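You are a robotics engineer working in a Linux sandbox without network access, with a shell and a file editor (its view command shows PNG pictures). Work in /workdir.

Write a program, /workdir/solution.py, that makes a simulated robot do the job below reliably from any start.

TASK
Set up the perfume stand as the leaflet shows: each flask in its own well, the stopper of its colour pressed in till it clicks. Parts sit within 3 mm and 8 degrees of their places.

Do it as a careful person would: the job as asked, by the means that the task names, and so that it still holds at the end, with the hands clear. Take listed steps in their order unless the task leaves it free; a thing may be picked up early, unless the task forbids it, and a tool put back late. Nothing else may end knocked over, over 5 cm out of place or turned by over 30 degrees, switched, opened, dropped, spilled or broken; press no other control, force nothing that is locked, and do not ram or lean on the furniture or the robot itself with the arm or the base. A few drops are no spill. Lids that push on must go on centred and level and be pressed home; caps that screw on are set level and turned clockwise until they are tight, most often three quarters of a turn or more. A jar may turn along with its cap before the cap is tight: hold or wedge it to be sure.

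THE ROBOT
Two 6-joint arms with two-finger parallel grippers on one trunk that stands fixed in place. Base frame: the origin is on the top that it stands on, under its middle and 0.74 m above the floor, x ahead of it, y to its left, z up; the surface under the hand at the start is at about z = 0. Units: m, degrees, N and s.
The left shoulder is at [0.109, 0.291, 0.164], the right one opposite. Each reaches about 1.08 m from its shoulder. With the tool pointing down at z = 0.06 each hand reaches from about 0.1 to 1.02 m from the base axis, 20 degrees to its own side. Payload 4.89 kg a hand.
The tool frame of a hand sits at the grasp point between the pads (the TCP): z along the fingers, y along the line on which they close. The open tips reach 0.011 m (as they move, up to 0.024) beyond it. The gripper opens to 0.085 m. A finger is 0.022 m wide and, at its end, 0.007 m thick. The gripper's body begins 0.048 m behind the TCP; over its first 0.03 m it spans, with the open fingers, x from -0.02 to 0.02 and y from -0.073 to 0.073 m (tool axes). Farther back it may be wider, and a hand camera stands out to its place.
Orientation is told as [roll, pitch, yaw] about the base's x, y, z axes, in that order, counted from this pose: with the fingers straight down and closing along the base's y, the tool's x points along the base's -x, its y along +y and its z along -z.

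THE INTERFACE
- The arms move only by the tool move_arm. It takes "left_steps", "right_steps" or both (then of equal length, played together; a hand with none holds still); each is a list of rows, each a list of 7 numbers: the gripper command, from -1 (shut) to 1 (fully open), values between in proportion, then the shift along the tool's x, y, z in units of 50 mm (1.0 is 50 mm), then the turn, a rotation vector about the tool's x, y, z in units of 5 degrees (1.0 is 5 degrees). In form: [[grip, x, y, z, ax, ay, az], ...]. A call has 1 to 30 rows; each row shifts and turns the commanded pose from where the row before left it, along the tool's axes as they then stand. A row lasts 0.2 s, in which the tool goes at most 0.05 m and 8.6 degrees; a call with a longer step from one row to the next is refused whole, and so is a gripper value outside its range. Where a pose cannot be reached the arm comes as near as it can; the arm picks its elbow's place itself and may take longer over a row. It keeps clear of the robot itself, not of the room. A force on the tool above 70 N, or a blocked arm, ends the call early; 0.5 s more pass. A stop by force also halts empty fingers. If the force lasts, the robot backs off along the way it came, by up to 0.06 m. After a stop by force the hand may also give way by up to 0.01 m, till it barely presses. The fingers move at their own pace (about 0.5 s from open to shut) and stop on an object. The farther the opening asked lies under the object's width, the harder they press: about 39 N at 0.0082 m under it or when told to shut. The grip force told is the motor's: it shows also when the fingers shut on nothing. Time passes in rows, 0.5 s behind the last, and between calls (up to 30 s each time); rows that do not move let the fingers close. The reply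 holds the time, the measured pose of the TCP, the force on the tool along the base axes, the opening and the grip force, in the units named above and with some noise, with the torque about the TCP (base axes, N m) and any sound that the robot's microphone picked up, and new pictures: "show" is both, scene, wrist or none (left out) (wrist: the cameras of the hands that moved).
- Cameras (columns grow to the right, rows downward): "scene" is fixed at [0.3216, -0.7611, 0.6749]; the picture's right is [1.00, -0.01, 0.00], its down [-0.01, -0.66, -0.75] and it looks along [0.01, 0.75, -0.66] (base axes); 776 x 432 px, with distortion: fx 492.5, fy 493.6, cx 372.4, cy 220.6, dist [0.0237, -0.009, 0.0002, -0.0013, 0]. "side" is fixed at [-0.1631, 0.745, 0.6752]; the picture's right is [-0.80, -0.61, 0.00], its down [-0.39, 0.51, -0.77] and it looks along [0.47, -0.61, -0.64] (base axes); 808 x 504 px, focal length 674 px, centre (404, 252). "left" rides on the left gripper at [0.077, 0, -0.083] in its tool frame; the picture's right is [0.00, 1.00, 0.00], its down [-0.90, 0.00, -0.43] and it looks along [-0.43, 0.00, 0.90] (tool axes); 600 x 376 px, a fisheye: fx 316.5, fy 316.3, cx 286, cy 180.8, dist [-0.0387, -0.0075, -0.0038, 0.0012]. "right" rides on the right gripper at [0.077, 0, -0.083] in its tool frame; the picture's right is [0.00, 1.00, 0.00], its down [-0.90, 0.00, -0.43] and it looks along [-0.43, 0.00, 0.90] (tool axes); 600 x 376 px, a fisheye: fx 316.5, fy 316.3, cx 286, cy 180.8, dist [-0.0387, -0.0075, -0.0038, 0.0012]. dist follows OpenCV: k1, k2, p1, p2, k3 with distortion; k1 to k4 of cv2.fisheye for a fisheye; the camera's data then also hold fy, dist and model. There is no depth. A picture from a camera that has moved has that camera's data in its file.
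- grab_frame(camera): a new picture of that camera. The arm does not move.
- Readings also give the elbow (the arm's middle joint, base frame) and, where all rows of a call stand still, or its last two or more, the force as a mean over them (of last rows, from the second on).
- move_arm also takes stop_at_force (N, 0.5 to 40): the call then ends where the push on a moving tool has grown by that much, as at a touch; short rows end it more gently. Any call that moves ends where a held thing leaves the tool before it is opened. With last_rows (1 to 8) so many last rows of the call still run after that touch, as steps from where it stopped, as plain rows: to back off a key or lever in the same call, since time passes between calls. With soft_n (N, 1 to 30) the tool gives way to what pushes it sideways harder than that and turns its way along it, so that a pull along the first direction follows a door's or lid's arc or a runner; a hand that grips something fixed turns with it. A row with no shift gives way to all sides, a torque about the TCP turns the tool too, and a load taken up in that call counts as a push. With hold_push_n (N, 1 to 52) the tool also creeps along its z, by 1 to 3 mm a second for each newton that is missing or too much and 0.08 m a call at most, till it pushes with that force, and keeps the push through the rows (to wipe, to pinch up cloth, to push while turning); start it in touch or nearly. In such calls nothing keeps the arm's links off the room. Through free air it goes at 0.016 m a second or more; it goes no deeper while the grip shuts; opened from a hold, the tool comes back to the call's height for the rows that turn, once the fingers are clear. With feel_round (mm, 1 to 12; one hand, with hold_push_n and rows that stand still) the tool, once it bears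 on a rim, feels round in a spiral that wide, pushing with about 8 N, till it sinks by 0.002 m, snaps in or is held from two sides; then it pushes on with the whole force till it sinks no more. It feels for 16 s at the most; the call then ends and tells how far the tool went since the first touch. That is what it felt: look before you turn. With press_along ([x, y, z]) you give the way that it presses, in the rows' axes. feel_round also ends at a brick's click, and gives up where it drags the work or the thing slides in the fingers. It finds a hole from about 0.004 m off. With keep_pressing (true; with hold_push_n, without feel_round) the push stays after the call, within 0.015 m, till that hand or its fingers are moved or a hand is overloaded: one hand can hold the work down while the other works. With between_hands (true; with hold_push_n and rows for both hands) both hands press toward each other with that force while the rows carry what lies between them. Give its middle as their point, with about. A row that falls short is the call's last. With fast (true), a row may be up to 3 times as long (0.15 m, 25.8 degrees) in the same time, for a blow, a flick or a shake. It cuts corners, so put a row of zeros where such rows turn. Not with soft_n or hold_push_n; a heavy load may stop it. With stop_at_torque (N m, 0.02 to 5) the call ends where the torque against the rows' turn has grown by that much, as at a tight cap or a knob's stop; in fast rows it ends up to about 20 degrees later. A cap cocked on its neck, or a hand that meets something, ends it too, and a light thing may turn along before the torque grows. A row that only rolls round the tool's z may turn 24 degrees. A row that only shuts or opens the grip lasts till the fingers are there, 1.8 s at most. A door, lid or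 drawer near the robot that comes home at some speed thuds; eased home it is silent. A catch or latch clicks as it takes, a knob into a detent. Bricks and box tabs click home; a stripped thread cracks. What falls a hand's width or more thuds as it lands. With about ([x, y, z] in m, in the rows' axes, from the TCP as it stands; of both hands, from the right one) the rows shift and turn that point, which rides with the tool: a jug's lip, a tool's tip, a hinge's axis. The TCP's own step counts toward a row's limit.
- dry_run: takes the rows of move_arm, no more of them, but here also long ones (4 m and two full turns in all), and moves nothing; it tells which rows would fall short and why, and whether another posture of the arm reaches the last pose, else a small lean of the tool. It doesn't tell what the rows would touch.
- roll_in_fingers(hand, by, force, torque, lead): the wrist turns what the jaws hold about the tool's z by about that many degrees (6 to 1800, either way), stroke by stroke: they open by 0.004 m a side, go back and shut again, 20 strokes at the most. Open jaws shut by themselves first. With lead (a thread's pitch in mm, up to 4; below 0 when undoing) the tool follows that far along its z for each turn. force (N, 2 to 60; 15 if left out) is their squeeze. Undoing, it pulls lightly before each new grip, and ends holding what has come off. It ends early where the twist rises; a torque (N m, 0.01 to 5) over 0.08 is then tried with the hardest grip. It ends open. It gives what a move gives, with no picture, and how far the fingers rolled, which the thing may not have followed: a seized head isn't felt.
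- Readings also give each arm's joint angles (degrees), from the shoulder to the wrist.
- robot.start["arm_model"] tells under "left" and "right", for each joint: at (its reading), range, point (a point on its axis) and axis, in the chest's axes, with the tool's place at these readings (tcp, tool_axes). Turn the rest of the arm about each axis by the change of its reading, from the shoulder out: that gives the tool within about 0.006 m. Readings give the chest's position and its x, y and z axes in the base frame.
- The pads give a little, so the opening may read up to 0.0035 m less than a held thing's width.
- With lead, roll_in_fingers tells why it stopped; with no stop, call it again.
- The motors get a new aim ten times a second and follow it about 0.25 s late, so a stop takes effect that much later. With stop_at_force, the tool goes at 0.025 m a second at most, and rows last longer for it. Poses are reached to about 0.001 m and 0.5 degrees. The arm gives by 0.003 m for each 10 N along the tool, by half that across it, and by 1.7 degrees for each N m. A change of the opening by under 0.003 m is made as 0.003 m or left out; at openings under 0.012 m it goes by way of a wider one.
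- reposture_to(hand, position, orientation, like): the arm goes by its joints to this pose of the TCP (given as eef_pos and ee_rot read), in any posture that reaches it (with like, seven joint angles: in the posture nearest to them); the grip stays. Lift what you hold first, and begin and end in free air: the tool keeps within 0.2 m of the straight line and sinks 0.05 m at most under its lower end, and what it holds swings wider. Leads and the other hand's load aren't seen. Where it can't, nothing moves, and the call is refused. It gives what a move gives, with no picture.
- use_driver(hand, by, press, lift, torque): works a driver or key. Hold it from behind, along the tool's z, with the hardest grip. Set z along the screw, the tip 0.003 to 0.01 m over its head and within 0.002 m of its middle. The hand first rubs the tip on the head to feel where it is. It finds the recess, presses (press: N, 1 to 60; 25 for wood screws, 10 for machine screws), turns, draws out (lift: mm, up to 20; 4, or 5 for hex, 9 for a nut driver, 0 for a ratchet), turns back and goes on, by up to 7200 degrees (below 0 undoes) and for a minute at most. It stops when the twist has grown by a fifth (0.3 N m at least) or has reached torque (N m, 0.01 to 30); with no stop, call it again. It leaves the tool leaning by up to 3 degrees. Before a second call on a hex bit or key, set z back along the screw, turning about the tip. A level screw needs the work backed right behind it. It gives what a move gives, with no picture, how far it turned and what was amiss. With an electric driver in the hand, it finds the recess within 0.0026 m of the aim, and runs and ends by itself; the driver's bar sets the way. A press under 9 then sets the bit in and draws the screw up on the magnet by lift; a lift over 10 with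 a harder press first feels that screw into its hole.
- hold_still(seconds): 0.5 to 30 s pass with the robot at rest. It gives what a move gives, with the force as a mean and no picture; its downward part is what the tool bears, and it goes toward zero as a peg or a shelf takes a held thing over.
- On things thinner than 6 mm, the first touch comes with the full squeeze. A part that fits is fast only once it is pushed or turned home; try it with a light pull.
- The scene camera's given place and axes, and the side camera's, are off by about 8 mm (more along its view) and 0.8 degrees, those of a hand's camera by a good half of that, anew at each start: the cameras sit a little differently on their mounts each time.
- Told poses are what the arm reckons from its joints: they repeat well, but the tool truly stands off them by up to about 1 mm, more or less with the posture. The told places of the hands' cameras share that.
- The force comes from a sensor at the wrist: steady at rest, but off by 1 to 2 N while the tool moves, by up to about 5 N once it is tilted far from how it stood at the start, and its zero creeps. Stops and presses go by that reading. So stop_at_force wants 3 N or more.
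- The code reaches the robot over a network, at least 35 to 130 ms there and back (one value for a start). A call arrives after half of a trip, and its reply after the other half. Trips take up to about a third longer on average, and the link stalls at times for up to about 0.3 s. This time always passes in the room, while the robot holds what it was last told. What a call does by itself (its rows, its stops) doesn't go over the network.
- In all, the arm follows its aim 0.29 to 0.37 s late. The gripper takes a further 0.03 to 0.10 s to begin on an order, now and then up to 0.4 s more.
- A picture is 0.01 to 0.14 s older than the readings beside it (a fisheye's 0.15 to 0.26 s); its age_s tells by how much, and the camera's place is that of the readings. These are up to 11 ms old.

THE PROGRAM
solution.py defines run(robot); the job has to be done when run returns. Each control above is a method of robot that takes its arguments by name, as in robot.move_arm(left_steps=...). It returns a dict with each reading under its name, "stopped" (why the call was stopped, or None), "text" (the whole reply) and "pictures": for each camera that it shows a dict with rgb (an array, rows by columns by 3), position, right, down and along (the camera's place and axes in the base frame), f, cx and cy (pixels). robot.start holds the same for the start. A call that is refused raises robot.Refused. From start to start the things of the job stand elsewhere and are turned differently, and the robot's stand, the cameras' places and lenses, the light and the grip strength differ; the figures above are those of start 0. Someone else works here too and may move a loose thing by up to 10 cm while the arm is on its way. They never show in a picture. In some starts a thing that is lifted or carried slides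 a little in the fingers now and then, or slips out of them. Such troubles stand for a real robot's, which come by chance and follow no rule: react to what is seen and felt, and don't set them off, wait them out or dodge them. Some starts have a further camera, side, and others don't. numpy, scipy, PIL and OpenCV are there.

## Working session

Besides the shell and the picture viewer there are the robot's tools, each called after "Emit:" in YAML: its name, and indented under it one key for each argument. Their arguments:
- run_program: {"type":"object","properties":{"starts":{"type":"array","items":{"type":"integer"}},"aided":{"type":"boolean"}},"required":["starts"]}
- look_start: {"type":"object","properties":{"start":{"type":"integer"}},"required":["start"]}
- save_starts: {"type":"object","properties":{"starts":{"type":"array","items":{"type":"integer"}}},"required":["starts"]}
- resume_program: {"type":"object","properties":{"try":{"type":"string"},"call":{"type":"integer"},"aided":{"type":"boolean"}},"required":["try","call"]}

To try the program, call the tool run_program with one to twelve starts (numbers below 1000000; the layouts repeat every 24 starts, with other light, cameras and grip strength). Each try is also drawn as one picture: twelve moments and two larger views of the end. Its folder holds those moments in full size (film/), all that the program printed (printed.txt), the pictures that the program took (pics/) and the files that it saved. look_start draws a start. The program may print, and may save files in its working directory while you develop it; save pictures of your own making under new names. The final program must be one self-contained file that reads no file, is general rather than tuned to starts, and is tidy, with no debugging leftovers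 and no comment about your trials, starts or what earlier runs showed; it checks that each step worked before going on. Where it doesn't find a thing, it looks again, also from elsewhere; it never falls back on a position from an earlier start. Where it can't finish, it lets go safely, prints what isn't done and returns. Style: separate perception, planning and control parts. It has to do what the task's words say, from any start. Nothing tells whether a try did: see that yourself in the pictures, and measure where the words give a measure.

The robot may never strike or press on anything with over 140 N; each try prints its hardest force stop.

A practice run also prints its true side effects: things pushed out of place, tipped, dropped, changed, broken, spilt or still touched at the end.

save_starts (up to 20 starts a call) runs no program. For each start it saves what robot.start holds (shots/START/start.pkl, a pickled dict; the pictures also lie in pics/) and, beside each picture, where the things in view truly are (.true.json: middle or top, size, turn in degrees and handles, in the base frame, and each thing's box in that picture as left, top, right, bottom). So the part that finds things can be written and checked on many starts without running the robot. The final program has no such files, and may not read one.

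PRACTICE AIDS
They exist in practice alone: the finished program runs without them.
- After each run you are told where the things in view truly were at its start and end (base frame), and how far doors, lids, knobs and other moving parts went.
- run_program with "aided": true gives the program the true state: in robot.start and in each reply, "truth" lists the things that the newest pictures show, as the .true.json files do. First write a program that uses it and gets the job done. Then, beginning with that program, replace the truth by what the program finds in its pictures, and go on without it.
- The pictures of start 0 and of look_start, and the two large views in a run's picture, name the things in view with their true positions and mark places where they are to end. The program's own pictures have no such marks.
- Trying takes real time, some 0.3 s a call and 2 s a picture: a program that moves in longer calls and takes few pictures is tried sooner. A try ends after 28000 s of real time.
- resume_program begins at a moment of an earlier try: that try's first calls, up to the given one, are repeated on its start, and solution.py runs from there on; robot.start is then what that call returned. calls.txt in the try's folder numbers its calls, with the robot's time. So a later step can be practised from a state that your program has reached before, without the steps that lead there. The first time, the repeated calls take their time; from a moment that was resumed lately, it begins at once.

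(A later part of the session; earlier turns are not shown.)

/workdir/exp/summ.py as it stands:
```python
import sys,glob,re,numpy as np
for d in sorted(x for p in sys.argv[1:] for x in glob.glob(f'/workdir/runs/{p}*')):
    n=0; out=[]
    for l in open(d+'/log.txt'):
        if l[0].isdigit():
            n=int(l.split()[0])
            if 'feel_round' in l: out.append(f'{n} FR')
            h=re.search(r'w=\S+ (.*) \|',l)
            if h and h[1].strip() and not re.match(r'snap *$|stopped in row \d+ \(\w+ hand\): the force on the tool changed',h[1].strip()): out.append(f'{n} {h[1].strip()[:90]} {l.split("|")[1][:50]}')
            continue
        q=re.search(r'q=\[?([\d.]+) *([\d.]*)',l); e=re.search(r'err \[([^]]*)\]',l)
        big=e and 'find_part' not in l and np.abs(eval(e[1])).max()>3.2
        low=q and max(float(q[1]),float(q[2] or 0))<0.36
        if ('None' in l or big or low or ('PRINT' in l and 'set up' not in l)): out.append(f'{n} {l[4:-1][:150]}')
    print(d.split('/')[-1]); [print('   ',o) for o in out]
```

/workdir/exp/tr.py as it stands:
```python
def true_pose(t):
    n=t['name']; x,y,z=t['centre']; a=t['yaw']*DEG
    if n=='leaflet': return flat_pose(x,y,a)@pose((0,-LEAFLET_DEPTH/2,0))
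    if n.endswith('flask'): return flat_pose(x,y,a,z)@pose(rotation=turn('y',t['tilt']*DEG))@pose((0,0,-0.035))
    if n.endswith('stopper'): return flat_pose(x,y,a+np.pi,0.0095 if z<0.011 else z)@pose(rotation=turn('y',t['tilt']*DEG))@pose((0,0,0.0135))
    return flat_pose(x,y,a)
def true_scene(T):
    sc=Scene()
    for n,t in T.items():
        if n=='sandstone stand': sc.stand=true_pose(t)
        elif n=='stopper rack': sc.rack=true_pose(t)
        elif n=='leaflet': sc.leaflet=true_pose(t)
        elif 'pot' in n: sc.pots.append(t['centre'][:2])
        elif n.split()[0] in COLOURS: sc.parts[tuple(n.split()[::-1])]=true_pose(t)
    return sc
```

```bash
cd /workdir && export OMP_NUM_THREADS=1 && python exp/summ.py 017 | head -120; wc -l src/*.py; ls; cat build.sh
```

```text
017_start46
    387 track_part orange stopper v=1 q=[0.21 0.  ] None true [0.391, -0.523, 0.01] tilt 90
    387 PRINT Setback: the orange stopper is no longer where it was.
    404 update_boxes q=0.48 [0.21, -0.139] err [1.5, -6.5] -0.0 [0.322, -0.446] err [-1.4, 0.3] 0.0
017_start52
    314 PRINT Setback: no hand can take the red stopper.
    323 PRINT Setback: no hand can take the red stopper.
    331 PRINT Setback: no hand can take the red stopper.
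    339 PRINT Setback: no hand can take the red stopper.
    347 PRINT Setback: no hand can take the blue stopper.
    356 PRINT Setback: no hand can take the blue stopper.
    365 PRINT Setback: no hand can take the blue stopper.
    374 PRINT Setback: no hand can take the blue stopper.
017_start53
    199 FR
    199 stopped in row 3 (left hand): it sank and bears again, or is held from two sides; the comm  feel_round<seat_flask<move<advance<attempt<work<a
017_start54
    109 FR
    109 stopped in row 3 (left hand): it sank and bears again, or is held from two sides; the comm  feel_round<seat_flask<move<advance<attempt<work<a
017_start55
    140 FR
    140 stopped in row 3 (left hand): it sank and bears again, or is held from two sides; the comm  feel_round<seat_flask<move<advance<attempt<work<a
    274 stopped in row 27 (right hand): the held thing left the tool; the commanded pose is now th  _reach<follow<travel<hover_over_home<insert_stopp
    274 PRINT Setback: the right arm stopped in row 27 (right hand): the held thing left the tool.
017_start56
    132 FR
    132 stopped in row 3 (left hand): it sank and bears again, or is held from two sides; the comm  feel_round<seat_flask<move<advance<attempt<work<a
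    388 track_part orange stopper v=1 q=[0.32 0.  ] [0.389, -0.242, 0.009] tilt 90 err [-0.5, -0.9, -0.5] dtilt -0
017_start58
    96 stopped in row 4 (left hand): the held thing left the tool; the commanded pose is now the   _reach<follow<line<pick<move<advance<attempt<work
    96 PRINT Setback: the left arm stopped in row 4 (left hand): the held thing left the tool.
    440 stopped in row 6 (right hand): the held thing left the tool; the commanded pose is now the  _reach<follow<travel<lay_down<move<advance<attemp
    440 PRINT Setback: the right arm stopped in row 6 (right hand): the held thing left the tool.
    455 update_boxes q=0.29 [0.272, 0.023] err [-0.1, 0.2] -0.3 [0.286, -0.31] err [0.2, 0.2] 0.3
017_start59
    166 FR
    272 track_stand q=0.31 [0.334, 0.117] err [-0.9, -0.9] -0.4
  258 src/a_head.py
  298 src/b1_view.py
  102 src/b2_looks.py
  211 src/b3_things.py
  229 src/c_kin.py
  273 src/d_plan.py
  103 src/e_ctl.py
  421 src/f_job.py
 1895 total
build.sh
exp
lg.sh
pics
runs
shots
solution.py
src
start0
util.py
v
#!/bin/bash
cd /workdir
if [ "$1" = final ]; then cat src/*.py > solution.py; else cat src/*.py exp/tr.py exp/logger.py exp/hook.py > solution.py; fi
python -c "import ast;ast.parse(open('solution.py').read())" && wc -l solution.py
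```

```bash
cd /workdir && cat src/a_head.py src/f_job.py
```

```text
"""Sets up the perfume stand: every flask into its well, then every stopper pressed into its flask.

The file has five parts: the sizes of the things, perception (hand-camera pictures to poses),
planning (kinematics, clearances, grasps, routes), control (one arm's guarded moves) and the job.
Poses are 4 x 4 matrices in the base frame; lengths are in metres and angles in radians.
"""
import contextlib
import functools
import itertools
from dataclasses import dataclass, field, replace

import cv2
import numpy as np
from scipy import ndimage, optimize
from scipy.sparse import csgraph
from scipy.spatial.transform import Rotation

# ======================================================================================
# THE THINGS AND SOME GEOMETRY
# ======================================================================================

MM = 0.001
DEG = np.pi / 180
UP = np.array([0.0, 0.0, 1.0])
HANDS = ("left", "right")
COLOURS = ("red", "orange", "green", "blue")
PARTS = tuple(itertools.product(("flask", "stopper"), COLOURS))

# Stand: origin under its middle, x along the row of wells, a colour bar before each well.
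STAND_SIZE = np.array([290, 95, 36]) * MM
STAND_TOP = STAND_SIZE[2]
WELL_X = dict(zip(COLOURS, np.array([-105, -35, 35, 105]) * MM))
WELL_Y, WELL_FLOOR = 8 * MM, 19 * MM
BAR_Y, BAR_HALF = -33 * MM, np.array([20, 4.5]) * MM

TABLE_MIDDLE, TABLE_HALF = np.array([0.36, 0.0]), np.array([0.39, 0.72])
RACK_SIZE, RACK_HOLE_X = np.array([190, 60, 40]) * MM, np.array([-63, -21, 21, 63]) * MM
BOXES = {"rack": RACK_SIZE, "stand": STAND_SIZE}

# Leaflet: origin at the middle of its lower edge, leaning back toward its +y.
LEAFLET_WIDTH, LEAFLET_LENGTH, LEAFLET_DEPTH, LEAFLET_SLOPE = 0.42, 0.305, 0.193, 60 * DEG

# Flask: origin under its foot, z up through the neck.
FLASK_HEIGHT, BODY_HEIGHT, BAND_HEIGHT = 70 * MM, 44 * MM, 39 * MM
NECK_RADIUS, MOUTH_RADIUS, NECK_MIDDLE = 9.2 * MM, 6.5 * MM, 61.5 * MM
BODY_HALF = dict(zip(COLOURS, np.array([[18, 18], [16.5, 16.5], [17, 19.6], [22, 11.5]]) * MM))
SYMMETRY = {"red": 12, "orange": 4, "green": 6, "blue": 2}

# Stopper: origin in the middle of its head's barrel, z from the wand toward the head's point.
HEAD_RADIUS, HEAD_POINT, COLLAR_DROP, WAND_DROP = 9.5 * MM, 19.5 * MM, 14.5 * MM, 46.5 * MM

# Hand, in the tool frame.
FINGER_TIP, FINGER_HALF_WIDTH = 23.5 * MM, 11 * MM
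CAMERA_AT = np.array([0.077, 0.0, -0.083])
TOOL_DOWN = np.diag([-1.0, 1.0, -1.0])


def pose(position=(0, 0, 0), rotation=None):
    matrix = np.eye(4)
    matrix[:3, 3] = position
    if rotation is not None:
        matrix[:3, :3] = rotation
    return matrix


def turn(axis, angle):
    return Rotation.from_euler(axis, angle).as_matrix()


def flat_pose(x, y, yaw, z=0.0):
    c, s = np.cos(yaw), np.sin(yaw)
    return pose((x, y, z), [[c, -s, 0], [s, c, 0], [0, 0, 1]])


def yaw_of(matrix):
    return np.arctan2(matrix[1, 0], matrix[0, 0])


def shifted(matrix, shift):
    moved = np.array(matrix)
    moved[..., :3, 3] += shift
    return moved


def apply(matrix, points):
    """Points (P, 3) carried by one pose or by a stack of poses."""
    return np.asarray(points) @ np.swapaxes(matrix[..., :3, :3], -1, -2) + matrix[..., None, :3, 3]


def unit(vector):
    return vector / (np.linalg.norm(vector, axis=-1, keepdims=True) + 1e-12)


def directions(count):
    """Unit vectors spread evenly over all directions."""
    z, angle = 1 - (2 * np.arange(count) + 1) / count, np.pi * (3 - np.sqrt(5)) * np.arange(count)
    return np.stack([np.sqrt(1 - z * z) * np.cos(angle), np.sqrt(1 - z * z) * np.sin(angle), z], axis=1)


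def wrap(angle):
    return (angle + np.pi) % (2 * np.pi) - np.pi


def step_between(start, end):
    """Shift and rotation vector from one pose to another, in the axes of the first."""
    step = np.linalg.inv(start) @ end
    return step[:3, 3], Rotation.from_matrix(step[:3, :3]).as_rotvec()


def gap_between(start, end):
    return tuple(np.linalg.norm(part) for part in step_between(start, end))


def line_between(start, end, stride, twist=7 * DEG):
    """Poses on the straight way to `end`, without `start`."""
    shift, spin = step_between(start, end)
    count = max(1, int(np.ceil(max(np.linalg.norm(shift) / stride, np.linalg.norm(spin) / twist))))
    return np.array([start @ pose(shift * share, Rotation.from_rotvec(spin * share).as_matrix())
                     for share in np.arange(1, count + 1) / count])


class Setback(Exception):
    """A step did not work; the job looks again and tries anew."""


@dataclass
class Scene:
    """What is known of the table. Parts are keyed by (kind, colour)."""
    stand: np.ndarray = None
    rack: np.ndarray = None
    leaflet: np.ndarray = None
    pots: list = field(default_factory=list)
    parts: dict = field(default_factory=dict)

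    def home(self, part):
        """The pose in which a part belongs."""
        kind, colour = part
        height = WELL_FLOOR + (FLASK_HEIGHT + COLLAR_DROP if kind == "stopper" else 0)
        return self.stand @ pose((WELL_X[colour], WELL_Y, height))

    def is_home(self, part, at):
        return gap_between(self.home(part), at)[0] < 5 * MM and at[2, 2] > 0.98

    def installed(self):
        """The parts that stand upright at their places."""
        return [part for part, at in self.parts.items() if self.is_home(part, at)]

    def settled(self, part, at):
        """The nearest pose in which a part rests: at its place, or on the stand, the rack or the table."""
        if gap_between(self.home(part), at)[0] < 12 * MM and at[2, 2] > 0.9:
            return self.home(part) @ flat_pose(0, 0, yaw_of(at) - yaw_of(self.stand))
        rest = on_table(part, at)
        rest[:2, 3] += (middle_of(part, at) - middle_of(part, rest))[:2]
        for name, size in BOXES.items():
            box = getattr(self, name)
            if box is not None and (np.abs(apply(np.linalg.inv(box), [middle_of(part, at)])) < size / 2)[0, :2].all():
                return shifted(rest, UP * size[2])
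        return rest

    def rests(self, part, at):
        distance, angle = gap_between(self.settled(part, at), at)
        return distance < 5 * MM and angle < 5 * DEG

    def move_stand(self, stand):
        """Notes a new pose of the stand; what is in it goes along."""
        for part in self.installed():
            self.parts[part] = stand @ np.linalg.inv(self.stand) @ self.parts[part]
        self.stand = stand


def other_hand(hand):
    return HANDS[hand == "left"]


def name_of(part):
    return f"{part[1]} {part[0]}"


def middle_of(part, at):
    return at[:3, 3] + at[:3, 2] * (28 * MM if part[0] == "flask" else -3 * MM)


def on_table(part, at):
    """The nearest pose in which a part rests on the table."""
    kind, colour = part
    x, y = at[:2, 3]
    if kind == "flask" and at[2, 2] > 0.7:
        return flat_pose(x, y, yaw_of(at))
    lying = flat_pose(x, y, np.arctan2(at[1, 2], at[0, 2])) @ pose(rotation=turn("y", 90 * DEG))
    if kind == "stopper":
        return shifted(lying, UP * HEAD_RADIUS) @ flat_pose(0, 0, yaw_of(lying.T @ at))
    faces = 6 if colour == "green" else 4
    face = round(yaw_of(lying.T @ at) / (2 * np.pi) * faces)
    height = BODY_HALF[colour][face % 2 if faces == 4 else 0]
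    return shifted(lying, UP * height) @ flat_pose(0, 0, 2 * np.pi * face / faces)


def block(frame, half=(0, 0, 0), rounding=0.0):
    """An obstacle: a box about a frame's origin, grown all round by `rounding`."""
    return frame, np.array(half, float), rounding


def rod(start, end, radius):
    start, end = np.array(start, float), np.array(end, float)
    axes = np.linalg.svd((end - start)[None])[2].T
    return block(pose((start + end) / 2, axes), (np.linalg.norm(end - start) / 2, 0, 0), radius)


def part_blocks(part, at):
    def along(low, high, radius):
        return rod(*apply(at, [(0, 0, low * MM), (0, 0, high * MM)]), radius * MM)

    kind, colour = part
    if kind == "stopper":
        return [along(-7, 10, 9.5), along(-25, -15, 5), along(-45, -25, 2)]
    half = np.append(BODY_HALF[colour], BODY_HEIGHT / 2) - 4 * MM
    return [block(at @ pose(UP * BODY_HEIGHT / 2), half, 5 * MM), along(45, 63, 10.5)]


def thing_blocks(scene, without=()):
    """The things that are found on the table."""
    blocks = [rod((x, y, 0.02), (x, y, 0.04), 0.085) for x, y in scene.pots]
    if scene.leaflet is not None:
        sheet = scene.leaflet @ pose(rotation=turn("x", LEAFLET_SLOPE)) @ pose((0, LEAFLET_LENGTH / 2, 0))
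        blocks.append(block(sheet, (LEAFLET_WIDTH / 2, LEAFLET_LENGTH / 2, 0), 4 * MM))
        blocks.append(block(scene.leaflet @ pose((0, 0.7 * LEAFLET_DEPTH, 0)),
                            (LEAFLET_WIDTH / 2, 0.3 * LEAFLET_DEPTH, 0.13)))
    for name, size in BOXES.items():
        if getattr(scene, name) is not None and name not in without:
            blocks.append(block(getattr(scene, name), size * [0.5, 0.5, 1]))
    for part, at in scene.parts.items():
        if part not in without:
            blocks += part_blocks(part, at)
    return blocks


def scene_blocks(scene, without=()):
    """What the arms keep off: the things, and all the room that those not found yet may take up."""
    blocks = thing_blocks(scene, without)
    if scene.leaflet is None:
        blocks.append(block(pose((0.62, 0, 0)), (0.12, 0.5, 0.27)))
    if not scene.parts:
        blocks.append(block(pose((0.45, 0, 0)), (0.25, 0.6, FLASK_HEIGHT)))
    return blocks


def block_gaps(blocks, centres, radii):
    """For each ball (N, B), its distance from the nearest block."""
    flat = centres.reshape(-1, 3).astype(np.float32).T.copy()
    nearest = np.full(flat.shape[1], np.inf, np.float32)
    for frame, half, rounding in blocks:
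        frame = frame.astype(np.float32)
        local = np.abs(frame[:3, :3].T @ (flat - frame[:3, 3:])) - half[:, None].astype(np.float32)
        np.maximum(local, 0, out=local)
        np.minimum(nearest, np.sqrt((local * local).sum(axis=0)) - rounding, out=nearest)
    return nearest.reshape(centres.shape[:-1]) - radii


# ======================================================================================
# THE JOB
# ======================================================================================

SAFE_HEIGHT = 0.38
TRAVEL_OPENING = 33 * MM
# Points on the left hand's side of the table, each with the hand's turn in degrees.
SURVEY_POINTS = ((0.5, 0.44, 90), (0.42, 0.36, 0), (0.44, 0.06, 0), (0.2, 0.04, 0), (0.24, 0.32, 0))
# Views of the stand: distance, then lean and turn in degrees.
CALIBRATION_LOOKS = ((0.19, 0, 90), (0.32, 15, 20), (0.19, 0, -90), (0.26, 30, -60))
CLOSE_RANGE, SEARCH_RANGE, SURVEY_RANGE = 0.18, 0.3, 0.48
PRESS_LIMIT = 45.0
TRIES_PER_PART = 14


class Job:
    """The steps of the job, each checked, and what to do when one of them fails."""

    def __init__(self, robot):
        self.troubles = Setback, robot.Refused
        self.arms = {hand: Arm(robot, hand) for hand in HANDS}
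        self.arm = self.arms["right"]
        self.mounts = {hand: Mount() for hand in HANDS}
        self.scene = Scene()
        self.origins, self.last_seen = {}, {}
        self.held = None
        self.done = set()
        self.tries = dict.fromkeys(PARTS, 0)
        self.mishaps = []
        self.rng = np.random.default_rng(0)

    # ---- getting about

    def space(self):
        other = self.arms[other_hand(self.arm.hand)]
        opening = self.arm.width if self.held else max(self.arm.width, self.arm.opening)
        return Space(self.arm.hand, other.aim, scene_blocks(self.scene), opening, self.held)

    def travel(self, goal):
        try:
            self.arm.follow(self.space().route(self.arm.aim, goal, self.rng, bool(self.held)),
                            30 * MM if self.held else 43 * MM)
        except Setback:
            self.mishaps.append((self.arm.hand, goal))
            raise

    def park(self):
        self.travel(parked_tool(self.arm.hand))

    def use(self, hand):
        """Only one arm works at a time; the other one is parked."""
        if hand != self.arm.hand:
            self.park()
            self.arm = self.arms[hand]

    def bias(self, hand, tools):
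        """Keep to the arm at work, and away from poses at which something has gone wrong."""
        cost = np.full(len(tools), 0.0 if hand == self.arm.hand else 0.5)
        for other, tool in self.mishaps:
            apart = np.abs(tools - tool)
            alike = (apart[:, :3, 3].max(axis=1) < 0.06) & (apart[:, :3, :3].max(axis=(1, 2)) < 0.2)
            cost += 1.5 * alike * (other == hand)
        return cost

    # ---- looking

    def view(self):
        picture = self.arm.picture()
        return View(picture, self.mounts[self.arm.hand], self.arm.tool, self.arm.width)

    def look(self, target, distance, lean=0.0, yaw=None):
        """A list with one view of a point; it is empty if the hand finds no place to look from."""
        for tool in plan_looks(self.space(), self.arm.aim, np.array(target), distance, lean, yaw):
            with contextlib.suppress(*self.troubles):
                self.travel(tool)
                return [self.view()]
        return []

    def look_around(self, target, distance):
        """Views of a point from three sides."""
        yaws = self.rng.uniform(-np.pi, np.pi) + np.array([0, 120, 240]) * DEG
        return [view for yaw in yaws for view in self.look(target, distance, 32 * DEG, yaw)]

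    def look_over(self, name, distance, lean):
        """Views of the stand or the rack from its two long sides; notes where the two now are."""
        at = getattr(self.scene, name)
        views = [view for yaw in (90, -90) for view in
                 self.look(at[:3, 3] + UP * FLASK_HEIGHT, distance, lean, yaw_of(at) + yaw * DEG)]
        if not views:
            raise Setback(f"the {name} cannot be looked at")
        update_boxes(views, self.scene)
        return views

    def survey(self, scatter):
        """Views of the whole table, from both hands; `scatter` varies where from."""
        views = []
        for hand in (self.arm.hand, other_hand(self.arm.hand)):
            self.use(hand)
            side = 1 if hand == "left" else -1
            for x, y, yaw in SURVEY_POINTS:
                dx, dy, lean, spin = scatter * self.rng.uniform(-1, 1, 4) * (0.08, 0.1, 0.5, np.pi)
                views += self.look((x + dx, side * y + dy, 0), SURVEY_RANGE, abs(lean), side * yaw * DEG + spin)
        return views

    def prepare(self, scatter):
        """Clears the arms away, finds the things, and measures how each hand's camera sits."""
        for arm in self.arms.values():
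            arm.line(shifted(arm.aim, UP * max(0.0, SAFE_HEIGHT - arm.aim[2, 3])), 40 * MM)
            arm.grip(TRAVEL_OPENING)
        self.use(other_hand(self.arm.hand))
        views = self.survey(scatter)
        self.scene = read_landmarks(views)
        for hand in (self.arm.hand, other_hand(self.arm.hand)):
            self.use(hand)
            stand = self.scene.stand
            for distance, lean, yaw in CALIBRATION_LOOKS:
                views += self.look(stand[:3, 3] + UP * STAND_TOP, distance, lean * DEG, yaw_of(stand) + yaw * DEG)
            self.scene.stand = calibrate([view for view in views if view.mount is self.mounts[hand]], stand)
        self.scene = read_scene(views)
        self.origins = {name: getattr(self.scene, name) for name in BOXES}

    def lose(self, part, at):
        """Notes that a part is not at the pose where it was taken to be."""
        self.scene.parts.pop(part, None)
        self.done.discard(part)
        self.last_seen[part] = middle_of(part, at) * (1, 1, 0) + UP * STAND_TOP

    def search(self, part):
        """Looks for a part around where it last was, then over the whole table."""
        views = []
        for attempt in range(3):
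            if attempt > 0:
                views += self.survey(scatter=attempt - 1)
            elif part in self.last_seen:
                views += self.look_around(self.last_seen.pop(part), SEARCH_RANGE)
            if views:
                update_boxes(views, self.scene)
                home = self.scene.home(part)
                guesses = [home] * int(part[0] == "stopper" and head_shows(views, part, home))
                guesses.append(find_part(views, self.scene, part))
                if any(self.measure(part, at, all_round=True) for at in guesses if at is not None):
                    return
        self.tries[part] += TRIES_PER_PART // 3
        raise Setback(f"the {name_of(part)} is not found")

    def measure(self, part, at, all_round=False):
        """Notes the exact pose of a part that is roughly at `at`; False if it is not seen there.

        One view from above does for a part at rest, unless it lies and `all_round` is asked for.
        """
        standing_flask = part[0] == "flask" and at[2, 2] > 0.9
        from_above = self.scene.rests(part, at) and (standing_flask or not all_round)
        views = (self.look if from_above else self.look_around)(middle_of(part, at), CLOSE_RANGE)
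        found = measure_part(views, self.scene, part, at) if views else None
        if found is not None:
            self.scene.parts[part] = found
        return found is not None

    def examine(self, part):
        """Measures a part's pose from close by, after a search if it is not where it was."""
        at = self.scene.parts[part]
        if not self.measure(part, at):
            self.lose(part, at)
            self.search(part)

    def confirm(self, part, tolerance=3 * MM):
        """Checks from where the hand stands that a part is still where it was measured."""
        at = self.scene.parts[part]
        found = track_part([self.view()], self.scene, part, at)
        if found is None:
            self.lose(part, at)
            raise Setback(f"the {name_of(part)} is no longer where it was")
        self.scene.parts[part] = found
        if gap_between(at, found)[0] > tolerance:
            raise Setback(f"the {name_of(part)} has shifted")

    def check_load(self, view):
        """Measures how the part now sits in the fingers."""
        part, in_hand = self.held
        found = track_held(view, part, in_hand)
        if found is None:
            raise Setback(f"the {name_of(part)} does not sit well in the fingers")
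        self.held = part, found

    def inspect(self):
        """Looks the finished stand over; a stopper that is not at its place is due again, with its flask."""
        views = self.look_over("stand", 0.22, 30 * DEG)
        for colour in COLOURS:
            stopper = "stopper", colour
            if not head_shows(views, stopper, self.scene.home(stopper)):
                self.lose(stopper, self.scene.home(stopper))
                self.done.discard(("flask", colour))

    # ---- taking and setting down

    def pick(self, part, grasp):
        arm, tool = self.arm, grasp.tool
        arm.grip(grasp.opening)
        self.travel(shifted(tool, UP * LIFT[part[0]]))
        self.confirm(part)
        if arm.feel(tool) and (arm.tool - tool)[2, 3] > 2 * MM:
            self.mishaps.append((arm.hand, tool))
            raise Setback(f"the fingers touched something on the way to the {name_of(part)}")
        self.confirm(part)
        arm.grip(max(0.0, grasp.width - (9 * MM if grasp.width < 30 * MM else 4 * MM)))
        if abs(arm.width - grasp.width) > 2.5 * MM:
            self.mishaps.append((arm.hand, tool))
            raise Setback(f"the fingers did not close on the {name_of(part)}")
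        self.held = part, clamped(np.linalg.inv(arm.tool) @ self.scene.parts.pop(part))
        arm.line(shifted(tool, UP * LIFT[part[0]]), 12 * MM)
        if not arm.holds_something:
            raise Setback(f"the {name_of(part)} has slipped out")

    def hover_over_home(self, part, on_stand):
        """Brings the held part over its place, by sight. Gives the tool pose that puts it there."""
        def hover():
            place = self.scene.stand @ on_stand @ np.linalg.inv(self.held[1])
            return shifted(place, UP * LIFT[part[0]])

        for _ in range(4):
            self.travel(hover())
            view = self.view()
            self.check_load(view)
            stand = track_stand(view, self.scene, self.held)
            if stand is None:
                self.travel(shifted(hover(), UP * 0.1))
                update_boxes([self.view()], self.scene)
                continue
            self.scene.move_stand(stand)
            distance, angle = gap_between(self.arm.tool, hover())
            if distance < 4 * MM and angle < 5 * DEG:
                self.arm.line(hover())
                return shifted(hover(), -UP * LIFT[part[0]])
        self.mishaps.append((self.arm.hand, hover()))
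        raise Setback(f"the {name_of(part)} is not seen over its place")

    def release(self, at, opening):
        part, _ = self.held
        self.held = None
        self.scene.parts[part] = at
        self.arm.grip(opening)
        self.arm.line(shifted(self.arm.aim, UP * LIFT[part[0]]), 15 * MM)

    def lay_down(self, goal, opening):
        part, in_hand = self.held
        place = goal @ np.linalg.inv(in_hand)
        self.travel(shifted(place, UP * LIFT[part[0]]))
        self.arm.feel(shifted(place, -UP * 0.5 * MM), 4.0, 3 * MM)
        self.release(goal, opening)

    def seat_flask(self, part, on_stand, opening):
        """Lowers the held flask till it bears on the floor of its well."""
        arm = self.arm
        for _ in range(3):
            place = self.hover_over_home(part, on_stand)
            arm.feel(shifted(place, -UP * 5 * MM), 5.0, 3 * MM)
            if (arm.tool - place)[2, 3] > 4 * MM:
                arm.feel_round()
            if (arm.tool - place)[2, 3] < 4 * MM:
                self.release(place @ self.held[1], opening)
                return
            arm.line(shifted(place, UP * LIFT["flask"]), 12 * MM)
        raise Setback(f"the {name_of(part)} does not go into its well")

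    def insert_stopper(self, part, on_stand, opening):
        """Lowers the held stopper into the neck. Depth is what the camera tells least well, so
        a wand that meets the rim is tried nearer and farther."""
        arm = self.arm
        for depth in (0, 4 * MM, -4 * MM, 8 * MM, -8 * MM):
            place = self.hover_over_home(part, on_stand)
            aside = shifted(place, depth * unit(-(place[:3, :3] @ CAMERA_AT) * (1, 1, 0)))
            arm.line(shifted(aside, UP * LIFT["stopper"]))
            arm.feel(shifted(aside, UP * 3 * MM), 4.0, 3 * MM)
            if (arm.tool - place)[2, 3] < 16 * MM:
                self.release(place @ self.held[1], opening)
                return
            arm.line(shifted(aside, UP * LIFT["stopper"]), 12 * MM)
        raise Setback(f"the {name_of(part)} does not go into the neck")

    def press(self, part):
        """Presses a stopper that stands in its flask till it clicks."""
        hand, tool = plan_press(self.scene, part, self.arm.hand, self.arm.aim)
        self.use(hand)
        arm, above = self.arm, shifted(tool, UP * 20 * MM)
        self.travel(above)
        self.confirm(part, 6 * MM)
        arm.grip(0.0)
        free = arm.force[2]
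        if arm.feel(shifted(tool, UP * 3 * MM), 5.0, 3 * MM):
            self.lose(part, self.scene.home(part))
            raise Setback(f"the {name_of(part)} stands too high")
        clicked = False
        while not clicked and arm.force[2] - free < PRESS_LIMIT:
            if arm.send([shifted(arm.aim, -UP * 2 * MM)] * 2) or (arm.tool - tool)[2, 3] < -5 * MM:
                self.lose(part, self.scene.home(part))
                raise Setback(f"the fingertips did not bear on the {name_of(part)}")
            clicked = "snap" in arm.heard or "click" in arm.heard
        self.scene.parts[part] = self.scene.home(part)
        arm.line(above, 10 * MM)
        arm.grip(TRAVEL_OPENING)
        self.confirm(part, 5 * MM)

    def make_room(self, part):
        shove = plan_shove(self.scene, part, self.origins)
        if shove is None:
            raise Setback(f"no hand can take the {name_of(part)}")
        name, hand, first, last = shove
        self.use(hand)
        self.arm.grip(20 * MM)
        self.travel(shifted(first, UP * 0.04))
        if not self.arm.feel(first):
            self.arm.feel(last, 20.0)
        self.arm.line(shifted(self.arm.aim, unit((first - last)[:3, 3]) * 6 * MM))
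        self.arm.line(shifted(self.arm.aim, UP * 0.04))
        self.look_over(name, 0.22, 15 * DEG)

    # ---- the order of things

    def advance(self, part):
        """Takes a part one step toward being done."""
        if part not in self.scene.parts:
            self.search(part)
        elif part not in self.scene.installed():
            self.move(part)
        else:
            (self.press if part[0] == "stopper" else self.examine)(part)
            if part in self.scene.installed():
                self.done.add(part)

    def move(self, part):
        """Carries a part to its place, or to a spot from where it can be carried there."""
        plan = plan_move(self.scene, part, self.bias)
        self.use(plan.hand if plan else self.arm.hand)
        self.examine(part)
        if part in self.scene.installed():
            return
        plan = plan_move(self.scene, part, self.bias)
        if plan is None:
            self.make_room(part)
            return
        self.use(plan.hand)
        self.pick(part, plan.grasp)
        if plan.to_insert:
            self.check_load(self.view())
            insert = self.seat_flask if part[0] == "flask" else self.insert_stopper
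            insert(part, np.linalg.inv(self.scene.stand) @ plan.goal, plan.grasp.opening)
        else:
            self.lay_down(plan.goal, plan.grasp.opening)

    def next_part(self):
        """Lost parts first, then flasks, then stoppers; among them, the easiest to get at."""
        def effort(part):
            if part not in self.scene.parts or part in self.scene.installed():
                return -1
            plan = plan_move(self.scene, part, self.bias)
            return (plan.cost if plan else 50) + max(0, self.tries[part] - 3)

        due = [part for part in PARTS if part not in self.done and self.tries[part] < TRIES_PER_PART]
        lost = [part for part in due if part not in self.scene.parts]
        flasks = [part for part in due if part[0] == "flask"]
        stoppers = [part for part in due if ("flask", part[1]) in self.done]
        return min(lost or flasks or stoppers, key=effort, default=None)

    def free_hand(self):
        """Backs the hand off; what it still holds is set down on a free spot of the table."""
        arm = self.arm
        arm.send([arm.aim] * 2)
        if self.held and not arm.holds_something:
            self.lose(self.held[0], arm.tool @ self.held[1])
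            self.held = None
        if not self.held:
            arm.grip(max(arm.width + 6 * MM, 20 * MM) if arm.holds_something else arm.opening)
        rises = [shifted(arm.aim, UP * rise) for rise in (0.01, 0.03, 0.05)]
        arm.line(rises[np.argmax(self.space().clearance_at(rises))], 12 * MM)
        if self.held:
            part, in_hand = self.held
            goal = plan_set_down(self.scene, arm.hand, part, in_hand, arm.tool @ in_hand, arm.width)
            self.lay_down(goal, arm.width + 10 * MM)
        arm.grip(TRAVEL_OPENING)

    def recover(self):
        """Frees the hand after a setback. As a last resort, a part is lowered where it is and let go."""
        if not any(self.attempt(self.free_hand) for _ in range(3)) and self.held:
            arm, (part, in_hand) = self.arm, self.held
            arm.feel(shifted(arm.aim, -UP * arm.aim[2, 3]), 4.0)
            at = arm.tool @ in_hand
            self.attempt(self.release, at, arm.width + 10 * MM)
            self.lose(part, at)

    def attempt(self, step, *arguments):
        """Runs a step and tells whether it worked."""
        try:
            step(*arguments)
        except self.troubles as trouble:
            print(f"Setback: {trouble}.")
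            return False
        return True

    def work(self):
        if not any(self.attempt(self.prepare, scatter) for scatter in (0, 1, 1)):
            return
        while part := self.next_part():
            self.tries[part] += 1
            if not self.attempt(self.advance, part):
                self.recover()
            if len(self.done) == len(PARTS):
                self.inspect()

    def withdraw(self):
        for _ in range(3):
            if self.attempt(self.park):
                return
            self.recover()


def run(robot):
    job = Job(robot)
    job.attempt(job.work)
    job.attempt(job.withdraw)
    missing = [name_of(part) for part in PARTS if part not in job.done]
    print("Not done: " + ", ".join(missing) + "." if missing else "The perfume stand is set up.")
```

```bash
cd /workdir && cat src/d_plan.py src/e_ctl.py
```

```text
@dataclass
class Grasp:
    tool: np.ndarray
    in_hand: np.ndarray  # the part's pose in the tool frame
    width: float
    opening: float
    cost: float


@dataclass
class Transfer:
    """Which hand takes a part, how, and to which pose of the part."""
    hand: str
    grasp: Grasp
    goal: np.ndarray
    to_insert: bool
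    cost: float


LIFT = {"flask": 35 * MM, "stopper": 45 * MM}
UPRIGHT_TILTS = ((0, 1), (20, 1), (20, -1), (35, 1), (35, -1))  # degrees, side of the camera
STEM_GRIPS = ((-28, 9.2, 90), (-41, 3.2, 90), (-47, 3.2, 90),  # mm along it, mm wide, degrees
              (-45, 3.2, 65), (-45, 3.2, 115))
END_GRIPS = ((0, 0), (0, 5), (0, -5), (20, 0), (-20, 0), (40, 0), (-40, 0), (55, 0), (-55, 0))  # degrees, mm aside


def parked_tool(hand):
    return arm_chain(hand, PARKED)[0][0]


def free_space(scene, hand, opening, without=(), load=None):
    """An arm's room while the other one is parked."""
    return Space(hand, parked_tool(other_hand(hand)), scene_blocks(scene, without), opening, load)


def awkwardness(space, tools, rises=(0,)):
    """A cost for each tool pose and the way straight up from it; infinite where it is blocked."""
    joints = arm_joints(space.hand, [shifted(tools, UP * rise) for rise in rises])
    gaps = space.clearance(joints).reshape(len(rises), -1).min(axis=0)
    slack = joint_slack(joints).reshape(len(rises), -1).min(axis=0)
    cost = 4 * np.exp(-np.abs(gaps) / (6 * MM)) + np.exp(-np.abs(slack) / (8 * DEG))
    return np.where(gaps > 0.5 * MM, cost, np.inf)


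def side_grasp(point, closing, approach, overreach):
    """The tool pose whose pads cover `point` and end `overreach` below it."""
    axes = np.stack([np.cross(closing, approach), closing, approach], axis=1)
    across, along = unit(-axes[2, [0, 2]])
    inset = min(FINGER_HALF_WIDTH, overreach / 2 / max(abs(across), 1e-6))
    on_pad = (np.sign(across) * (FINGER_HALF_WIDTH - inset), 0,
              FINGER_TIP - (overreach - inset * abs(across)) / along)
    return pose(point - axes @ on_pad, axes)


def grasps(part, at, to_insert):
    """Ways to take a flask by its neck or a stopper by its head.

    A lying part that is only to be laid elsewhere may also be taken by its ends, or by its stem.
    """
    flask = part[0] == "flask"
    axis = at[:3, 2]
    below = unit(axis * axis[2] - UP)
    found = []

    def add(station, width, play, cost, tilt, side, flank=below):
        point = at[:3, 3] + station * axis
        approach = np.sin(tilt * DEG) * flank - np.cos(tilt * DEG) * axis
        if approach[2] < -0.3:
            overreach = min(9 * MM, point[2] - 2 * MM, width / 2 + 3.5 * MM)
            tool = side_grasp(point, side * np.cross(axis, flank), approach, overreach)
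            found.append(Grasp(tool, np.linalg.inv(tool) @ at, width, width + play, cost))

    grip = (NECK_MIDDLE, 2 * NECK_RADIUS) if flask else (0.0, 2 * HEAD_RADIUS)
    if axis[2] > 0.8:
        for spin, (tilt, side) in itertools.product(range(0, 360, 15), UPRIGHT_TILTS):
            add(*grip, 15 * MM, tilt / 7, tilt, side, at[:3, :3] @ turn("z", spin * DEG)[0])
        return found
    for play, cost in ((12 * MM, 0.0), (6 * MM, 1.0)):
        for tilt in range(24, 67, 7):
            add(*grip, play, cost + abs(tilt - 45) / 25, tilt, 1)
        if flask or not to_insert:
            for tilt, side in itertools.product(range(60, 136, 15), (1, -1)):
                add(*grip, play, cost + 2 * flask + abs(tilt - 90) / 45, tilt, side)
        if not flask and not to_insert:
            for side, (station, width, tilt) in itertools.product((1, -1), STEM_GRIPS):
                add(station * MM, width * MM, play + 3 * MM, cost + 2 - width / 10, tilt, side)
    return found if to_insert or abs(axis[2]) > 0.1 else found + end_grasps(part, at)


def end_grasps(part, at):
    """Ways to take a lying part by its two ends."""
    low, high = (0.0, FLASK_HEIGHT) if part[0] == "flask" else (-WAND_DROP, HEAD_POINT)
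    axis, length, found = at[:3, 2], high - low, []
    middle = at[:3, 3] + axis * (low + high) / 2
    for side, (lean, aside) in itertools.product((1, -1), END_GRIPS):
        approach = Rotation.from_rotvec(axis * lean * DEG).apply(unit(axis * axis[2] - UP))
        tool = (side_grasp(middle, side * axis, approach, (7 if lean else 5.5) * MM)
                @ pose((aside * MM, 0, FINGER_TIP - finger_tip(length))))
        found.append(Grasp(tool, np.linalg.inv(tool) @ at, length, length + 9 * MM, 2.5 + abs(lean) / 30))
    return found


def clamped(in_hand):
    """How a part sits once the pads have closed on its round flank: centred and square to them."""
    axis = in_hand[:3, 2]
    if abs(axis[1]) > 0.5:
        return in_hand
    squaring = Rotation.from_rotvec(np.cross(axis, unit(axis * (1, 0, 1)))).as_matrix()
    return pose(in_hand[:3, 3] * (1, 0, 1), squaring @ in_hand[:3, :3])


def home_poses(scene, part):
    """All the poses of a part that count as its place."""
    count = SYMMETRY[part[1]] if part[0] == "flask" else 24
    return np.array([scene.home(part) @ flat_pose(0, 0, 2 * np.pi * k / count)
                     for k in range(count)])


def clear_grasps(scene, hand, part, candidates):
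    """The grasps that a hand can make, with their whole cost, cheapest first."""
    clear = []
    for opening in sorted({grasp.opening for grasp in candidates}):
        alike = [grasp for grasp in candidates if grasp.opening == opening]
        costs = awkwardness(free_space(scene, hand, opening, [part]),
                            [grasp.tool for grasp in alike], np.linspace(0, LIFT[part[0]], 4))
        clear += [(cost + grasp.cost, grasp) for cost, grasp in zip(costs, alike) if cost < np.inf]
    return sorted(clear, key=lambda entry: entry[0])


def plan_transfer(scene, part, at, goals, to_insert, bias):
    """The cheapest way to carry a part to one of the goals, or None.

    `bias(hand, tools)` adds the job's own preferences for tool poses.
    """
    best, candidates = None, grasps(part, at, to_insert)
    for hand in HANDS:
        for cost, grasp in clear_grasps(scene, hand, part, candidates):
            cost += bias(hand, grasp.tool[None])[0]
            if best is not None and cost >= best.cost:
                continue
            places = goals @ np.linalg.inv(grasp.in_hand)
            empty = free_space(scene, hand, grasp.opening, [part, ("flask", part[1])])
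            travel = np.abs(arm_joints(hand, places) - arm_joints(hand, grasp.tool)).sum(axis=1)
            costs = (cost + awkwardness(empty, places, (0, LIFT[part[0]]))
                     + 0.1 * np.nan_to_num(travel) + bias(hand, places))
            index = np.argmin(costs)
            if costs[index] < (np.inf if best is None else best.cost):
                best = Transfer(hand, grasp, goals[index], to_insert, costs[index])
    return best


def free_spots(scene, part, near):
    """Roomy places on the table, the roomier and nearer first."""
    spots = np.array([(x, y, 0.02) for x in np.arange(0.2, 0.5, 0.03)
                      for y in np.arange(-0.48, 0.45, 0.03)])
    blocks = scene_blocks(scene, [part])
    for hand in HANDS:
        blocks += robot_blocks(hand, parked_tool(hand))
    room = block_gaps(blocks, spots, 0.0)
    worth = np.minimum(room, 0.11) - 0.1 * np.linalg.norm(spots - near, axis=1)
    return [spots[index, :2] for index in np.argsort(-worth) if room[index] > 0.05]


def resting_poses(part, at, spot):
    """Poses of a part at rest on the table at a spot, upright or lying as it is at `at`."""
    rest = on_table(part, at)
    rest[:2, 3] = 0
    return np.array([flat_pose(*spot, yaw) @ rest for yaw in np.arange(0, 360, 30) * DEG])


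def plan_move(scene, part, bias):
    """Straight to the part's place if that goes well, else to a spot from where it does."""
    at, homes = scene.parts[part], home_poses(scene, part)
    direct = plan_transfer(scene, part, at, homes, True, bias)
    if direct is not None and direct.cost < 4:
        return direct
    candidates = grasps(part, at, False)
    if not any(clear_grasps(scene, hand, part, candidates) for hand in HANDS):
        return None
    for spot in free_spots(scene, part, at[:3, 3])[:32:4]:
        stops = resting_poses(part, at, spot)
        onward = [plan_transfer(scene, part, stop, homes, True, bias) for stop in stops]
        costs = np.array([np.inf if plan is None else plan.cost for plan in onward])
        good = costs < min(costs.min() + 0.5, 6.0)
        detour = plan_transfer(scene, part, at, stops[good], False, bias) if good.any() else None
        if detour is not None:
            detour.cost += costs.min()
            return detour if direct is None or detour.cost < direct.cost else direct
    return direct


def plan_set_down(scene, hand, part, in_hand, at, width):
    """A pose on the table in which a held part can be left: a flask upright if it can be."""
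    space = free_space(scene, hand, width + 10 * MM)
    lying = pose(rotation=TOOL_DOWN) @ in_hand
    for like in (np.eye(4), lying) if part[0] == "flask" else (lying,):
        for spot in free_spots(scene, part, at[:3, 3])[::3]:
            goals = resting_poses(part, like, spot)
            costs = awkwardness(space, goals @ np.linalg.inv(in_hand), (0, LIFT[part[0]]))
            if costs.min() < 3:
                return goals[costs.argmin()]
    raise Setback(f"there is no place to set the {name_of(part)} down")


def plan_shove(scene, part, origins):
    """A short push of the rack, or else the stand, that frees a part wedged against it.

    Gives the thing's name, the hand, and the tool's first and last pose; or None.
    """
    candidates = grasps(part, scene.parts[part], False)
    for (name, size), worst in itertools.product(BOXES.items(), (3.0, np.inf)):
        at = getattr(scene, name)
        if at is None:
            continue
        others = scene_blocks(scene, [name, part] + scene.installed() * (name == "stand"))
        others += [item for hand in HANDS for item in robot_blocks(hand, parked_tool(hand))]
        cover = np.array(list(itertools.product(np.linspace(-0.5, 0.5, 21), (-0.5, 0, 0.5), [0.3])))
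        for length, (axis, sign) in itertools.product((15 * MM, 22 * MM, 30 * MM),
                                                      ((1, 1), (1, -1), (0, 1), (0, -1))):
            way = sign * at[:3, axis]
            moved = shifted(at, way * length)
            if (way @ (scene.parts[part] - at)[:3, 3] > 0
                    or gap_between(origins[name], moved)[0] > 35 * MM
                    or block_gaps(others, apply(moved, cover * size), 0.0).min() < 2 * MM):
                continue
            after = replace(scene, **{name: moved})
            if not any(cost < worst for hand in HANDS
                       for cost, _ in clear_grasps(after, hand, part, candidates)):
                continue
            touch = at[:3, 3] - way * (size[axis] / 2 + FINGER_HALF_WIDTH) + UP * (FINGER_TIP + 0.026)
            for hand, flip in itertools.product(HANDS[::-1], (0, np.pi)):
                tool = pose(touch, turn("z", np.arctan2(way[1], way[0]) + flip) @ TOOL_DOWN)
                ends = [shifted(tool, -way * 8 * MM), shifted(tool, way * length)]
                if awkwardness(free_space(scene, hand, 0.02, [name]), ends, (0, 0.04)).max() < 4:
                    return name, hand, *ends
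    return None


def plan_press(scene, part, active, near):
    """The hand, and its pose with the shut fingertips on the point of a stopper that is home."""
    point = apply(scene.home(part), [UP * (HEAD_POINT + FINGER_TIP)])[0]
    tools = [pose(point, turn("z", yaw * DEG) @ TOOL_DOWN) for yaw in range(0, 360, 15)]
    options = []
    for hand in HANDS:
        travel = np.abs(arm_joints(hand, tools) - arm_joints(active, near)).sum(axis=1)
        costs = awkwardness(free_space(scene, hand, 0.0, [part]), tools, (0, 0.03))
        costs += 0.1 * np.nan_to_num(travel) + (hand != active)
        options.append((costs.min(), hand, tools[costs.argmin()]))
    cost, hand, tool = min(options, key=lambda option: option[0])
    if cost == np.inf:
        raise Setback(f"no hand can press the {name_of(part)}")
    return hand, tool


def plan_looks(space, near, target, distance, lean=0.0, yaw=None):
    """Tool poses, best first, from which the hand's camera sees a point from above.

    `lean` is the wanted slant of the line of sight and `yaw` the wanted turn of the hand.
    """
    sight = turn("y", 15 * DEG)
    tools, costs = [], []
    for slant, spin, stretch in itertools.product((0, 15, 30, 45), range(0, 360, 30), (1, 1.3, 1.7)):
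        for bearing in range(0, 360, 45 if slant else 360):
            axes = (turn("zyz", np.array([spin - bearing, slant, bearing]) * DEG)) @ TOOL_DOWN
            camera = target - stretch * distance * axes[:, 2]
            tools.append(pose(camera - axes @ sight @ CAMERA_AT, axes @ sight))
            costs.append(abs(slant * DEG - lean) / (8 * DEG) + 5 * (stretch - 1)
                         + (0 if yaw is None else 3 * abs(wrap(spin * DEG - yaw))))
    travel = np.abs(arm_joints(space.hand, tools) - arm_joints(space.hand, near)).sum(axis=1)
    costs = costs + 3 * awkwardness(space, tools) + 0.25 * np.nan_to_num(travel)
    return [tools[index] for index in np.argsort(costs)[:5] if costs[index] < np.inf]


# ======================================================================================
# CONTROL
# ======================================================================================

FULL_OPENING = 85 * MM
ROW_SHIFT, ROW_TURN, ROWS_PER_CALL = 50 * MM, 5 * DEG, 30


class Arm:
    """One arm: keeps its commanded pose, sends rows and reads what comes back."""

    def __init__(self, robot, hand):
        self.robot, self.hand = robot, hand
        self.reply = robot.start
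        self.aim = self.tool
        self.opening = self.width

    @property
    def tool(self):
        angles = Rotation.from_euler("xyz", self.reply[f"{self.hand}_ee_rot"], degrees=True)
        return pose(self.reply[f"{self.hand}_eef_pos"], angles.as_matrix() @ TOOL_DOWN)

    @property
    def force(self):
        return np.array(self.reply[f"{self.hand}_force"])

    @property
    def width(self):
        return self.reply[f"{self.hand}_grip_width"]

    @property
    def holds_something(self):
        return self.width > self.opening + 1.5 * MM

    @property
    def heard(self):
        return str(self.reply.get("heard") or "")

    def send(self, tools, **options):
        """One call through the given poses. Tells why it was stopped, or None."""
        grip = float(np.clip(2 * self.opening / FULL_OPENING - 1, -1, 1))
        rows, last = [], self.aim
        for tool in tools:
            shift, spin = step_between(last, tool)
            rows.append([grip] + np.r_[shift / ROW_SHIFT, spin / ROW_TURN].tolist())
            last = tool
        self.reply = self.robot.move_arm(**{f"{self.hand}_steps": rows}, **options)
        self.aim = self.tool if self.reply["stopped"] else last
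        return self.reply["stopped"]

    def follow(self, tools, stride):
        """Along closely spaced poses through free air, easing in and out."""
        kept = [self.aim]
        for index, (tool, ahead) in enumerate(zip(tools, tools[1:])):
            distance, angle = gap_between(kept[-1], ahead)
            if distance > stride or angle > 7.5 * DEG or index in (0, len(tools) - 2):
                kept.append(tool)
        kept = kept[1:] + [tools[-1]]
        for first in range(0, len(kept), ROWS_PER_CALL):
            distance, angle = self._reach(kept[first:first + ROWS_PER_CALL])
        if distance > 0.6 * MM or angle > 0.35 * DEG:
            self._reach(kept[-1:])

    def _reach(self, tools):
        """One call in free air. The aim is then taken from the readings, so that no error adds up."""
        stopped = self.send(tools)
        if stopped:
            raise Setback(f"the {self.hand} arm {stopped.split(';')[0]}")
        self.aim = self.tool
        distance, angle = gap_between(self.aim, tools[-1])
        if distance > 8 * MM or angle > 3 * DEG:
            raise Setback(f"the {self.hand} arm fell short")
        return distance, angle

    def line(self, goal, stride=20 * MM):
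        self.follow(line_between(self.aim, goal, stride / 2, 3.5 * DEG), stride)

    def feel(self, goal, force=5.0, stride=4 * MM):
        """Straight and slowly toward a pose. True if a touch ended the move."""
        tools = line_between(self.aim, goal, stride)
        return any(self.send(tools[first:first + ROWS_PER_CALL], stop_at_force=force)
                   for first in range(0, len(tools), ROWS_PER_CALL))

    def feel_round(self):
        """Lets a held part that bears on a rim find its hole."""
        self.send([self.aim] * 3, hold_push_n=8, feel_round=4)
        self.aim = self.tool

    def grip(self, opening):
        """Sets the fingers and waits till they are at rest."""
        self.opening = opening
        for _ in range(3):
            before = self.width
            self.send([self.aim])
            if abs(self.width - opening) < 2 * MM or abs(self.width - before) < 0.5 * MM:
                break

    def picture(self):
        """A picture from the hand, once the arm has been still for longer than its age."""
        self.send([self.aim])
        return self.robot.grab_frame(camera=self.hand)["pictures"][self.hand]
```

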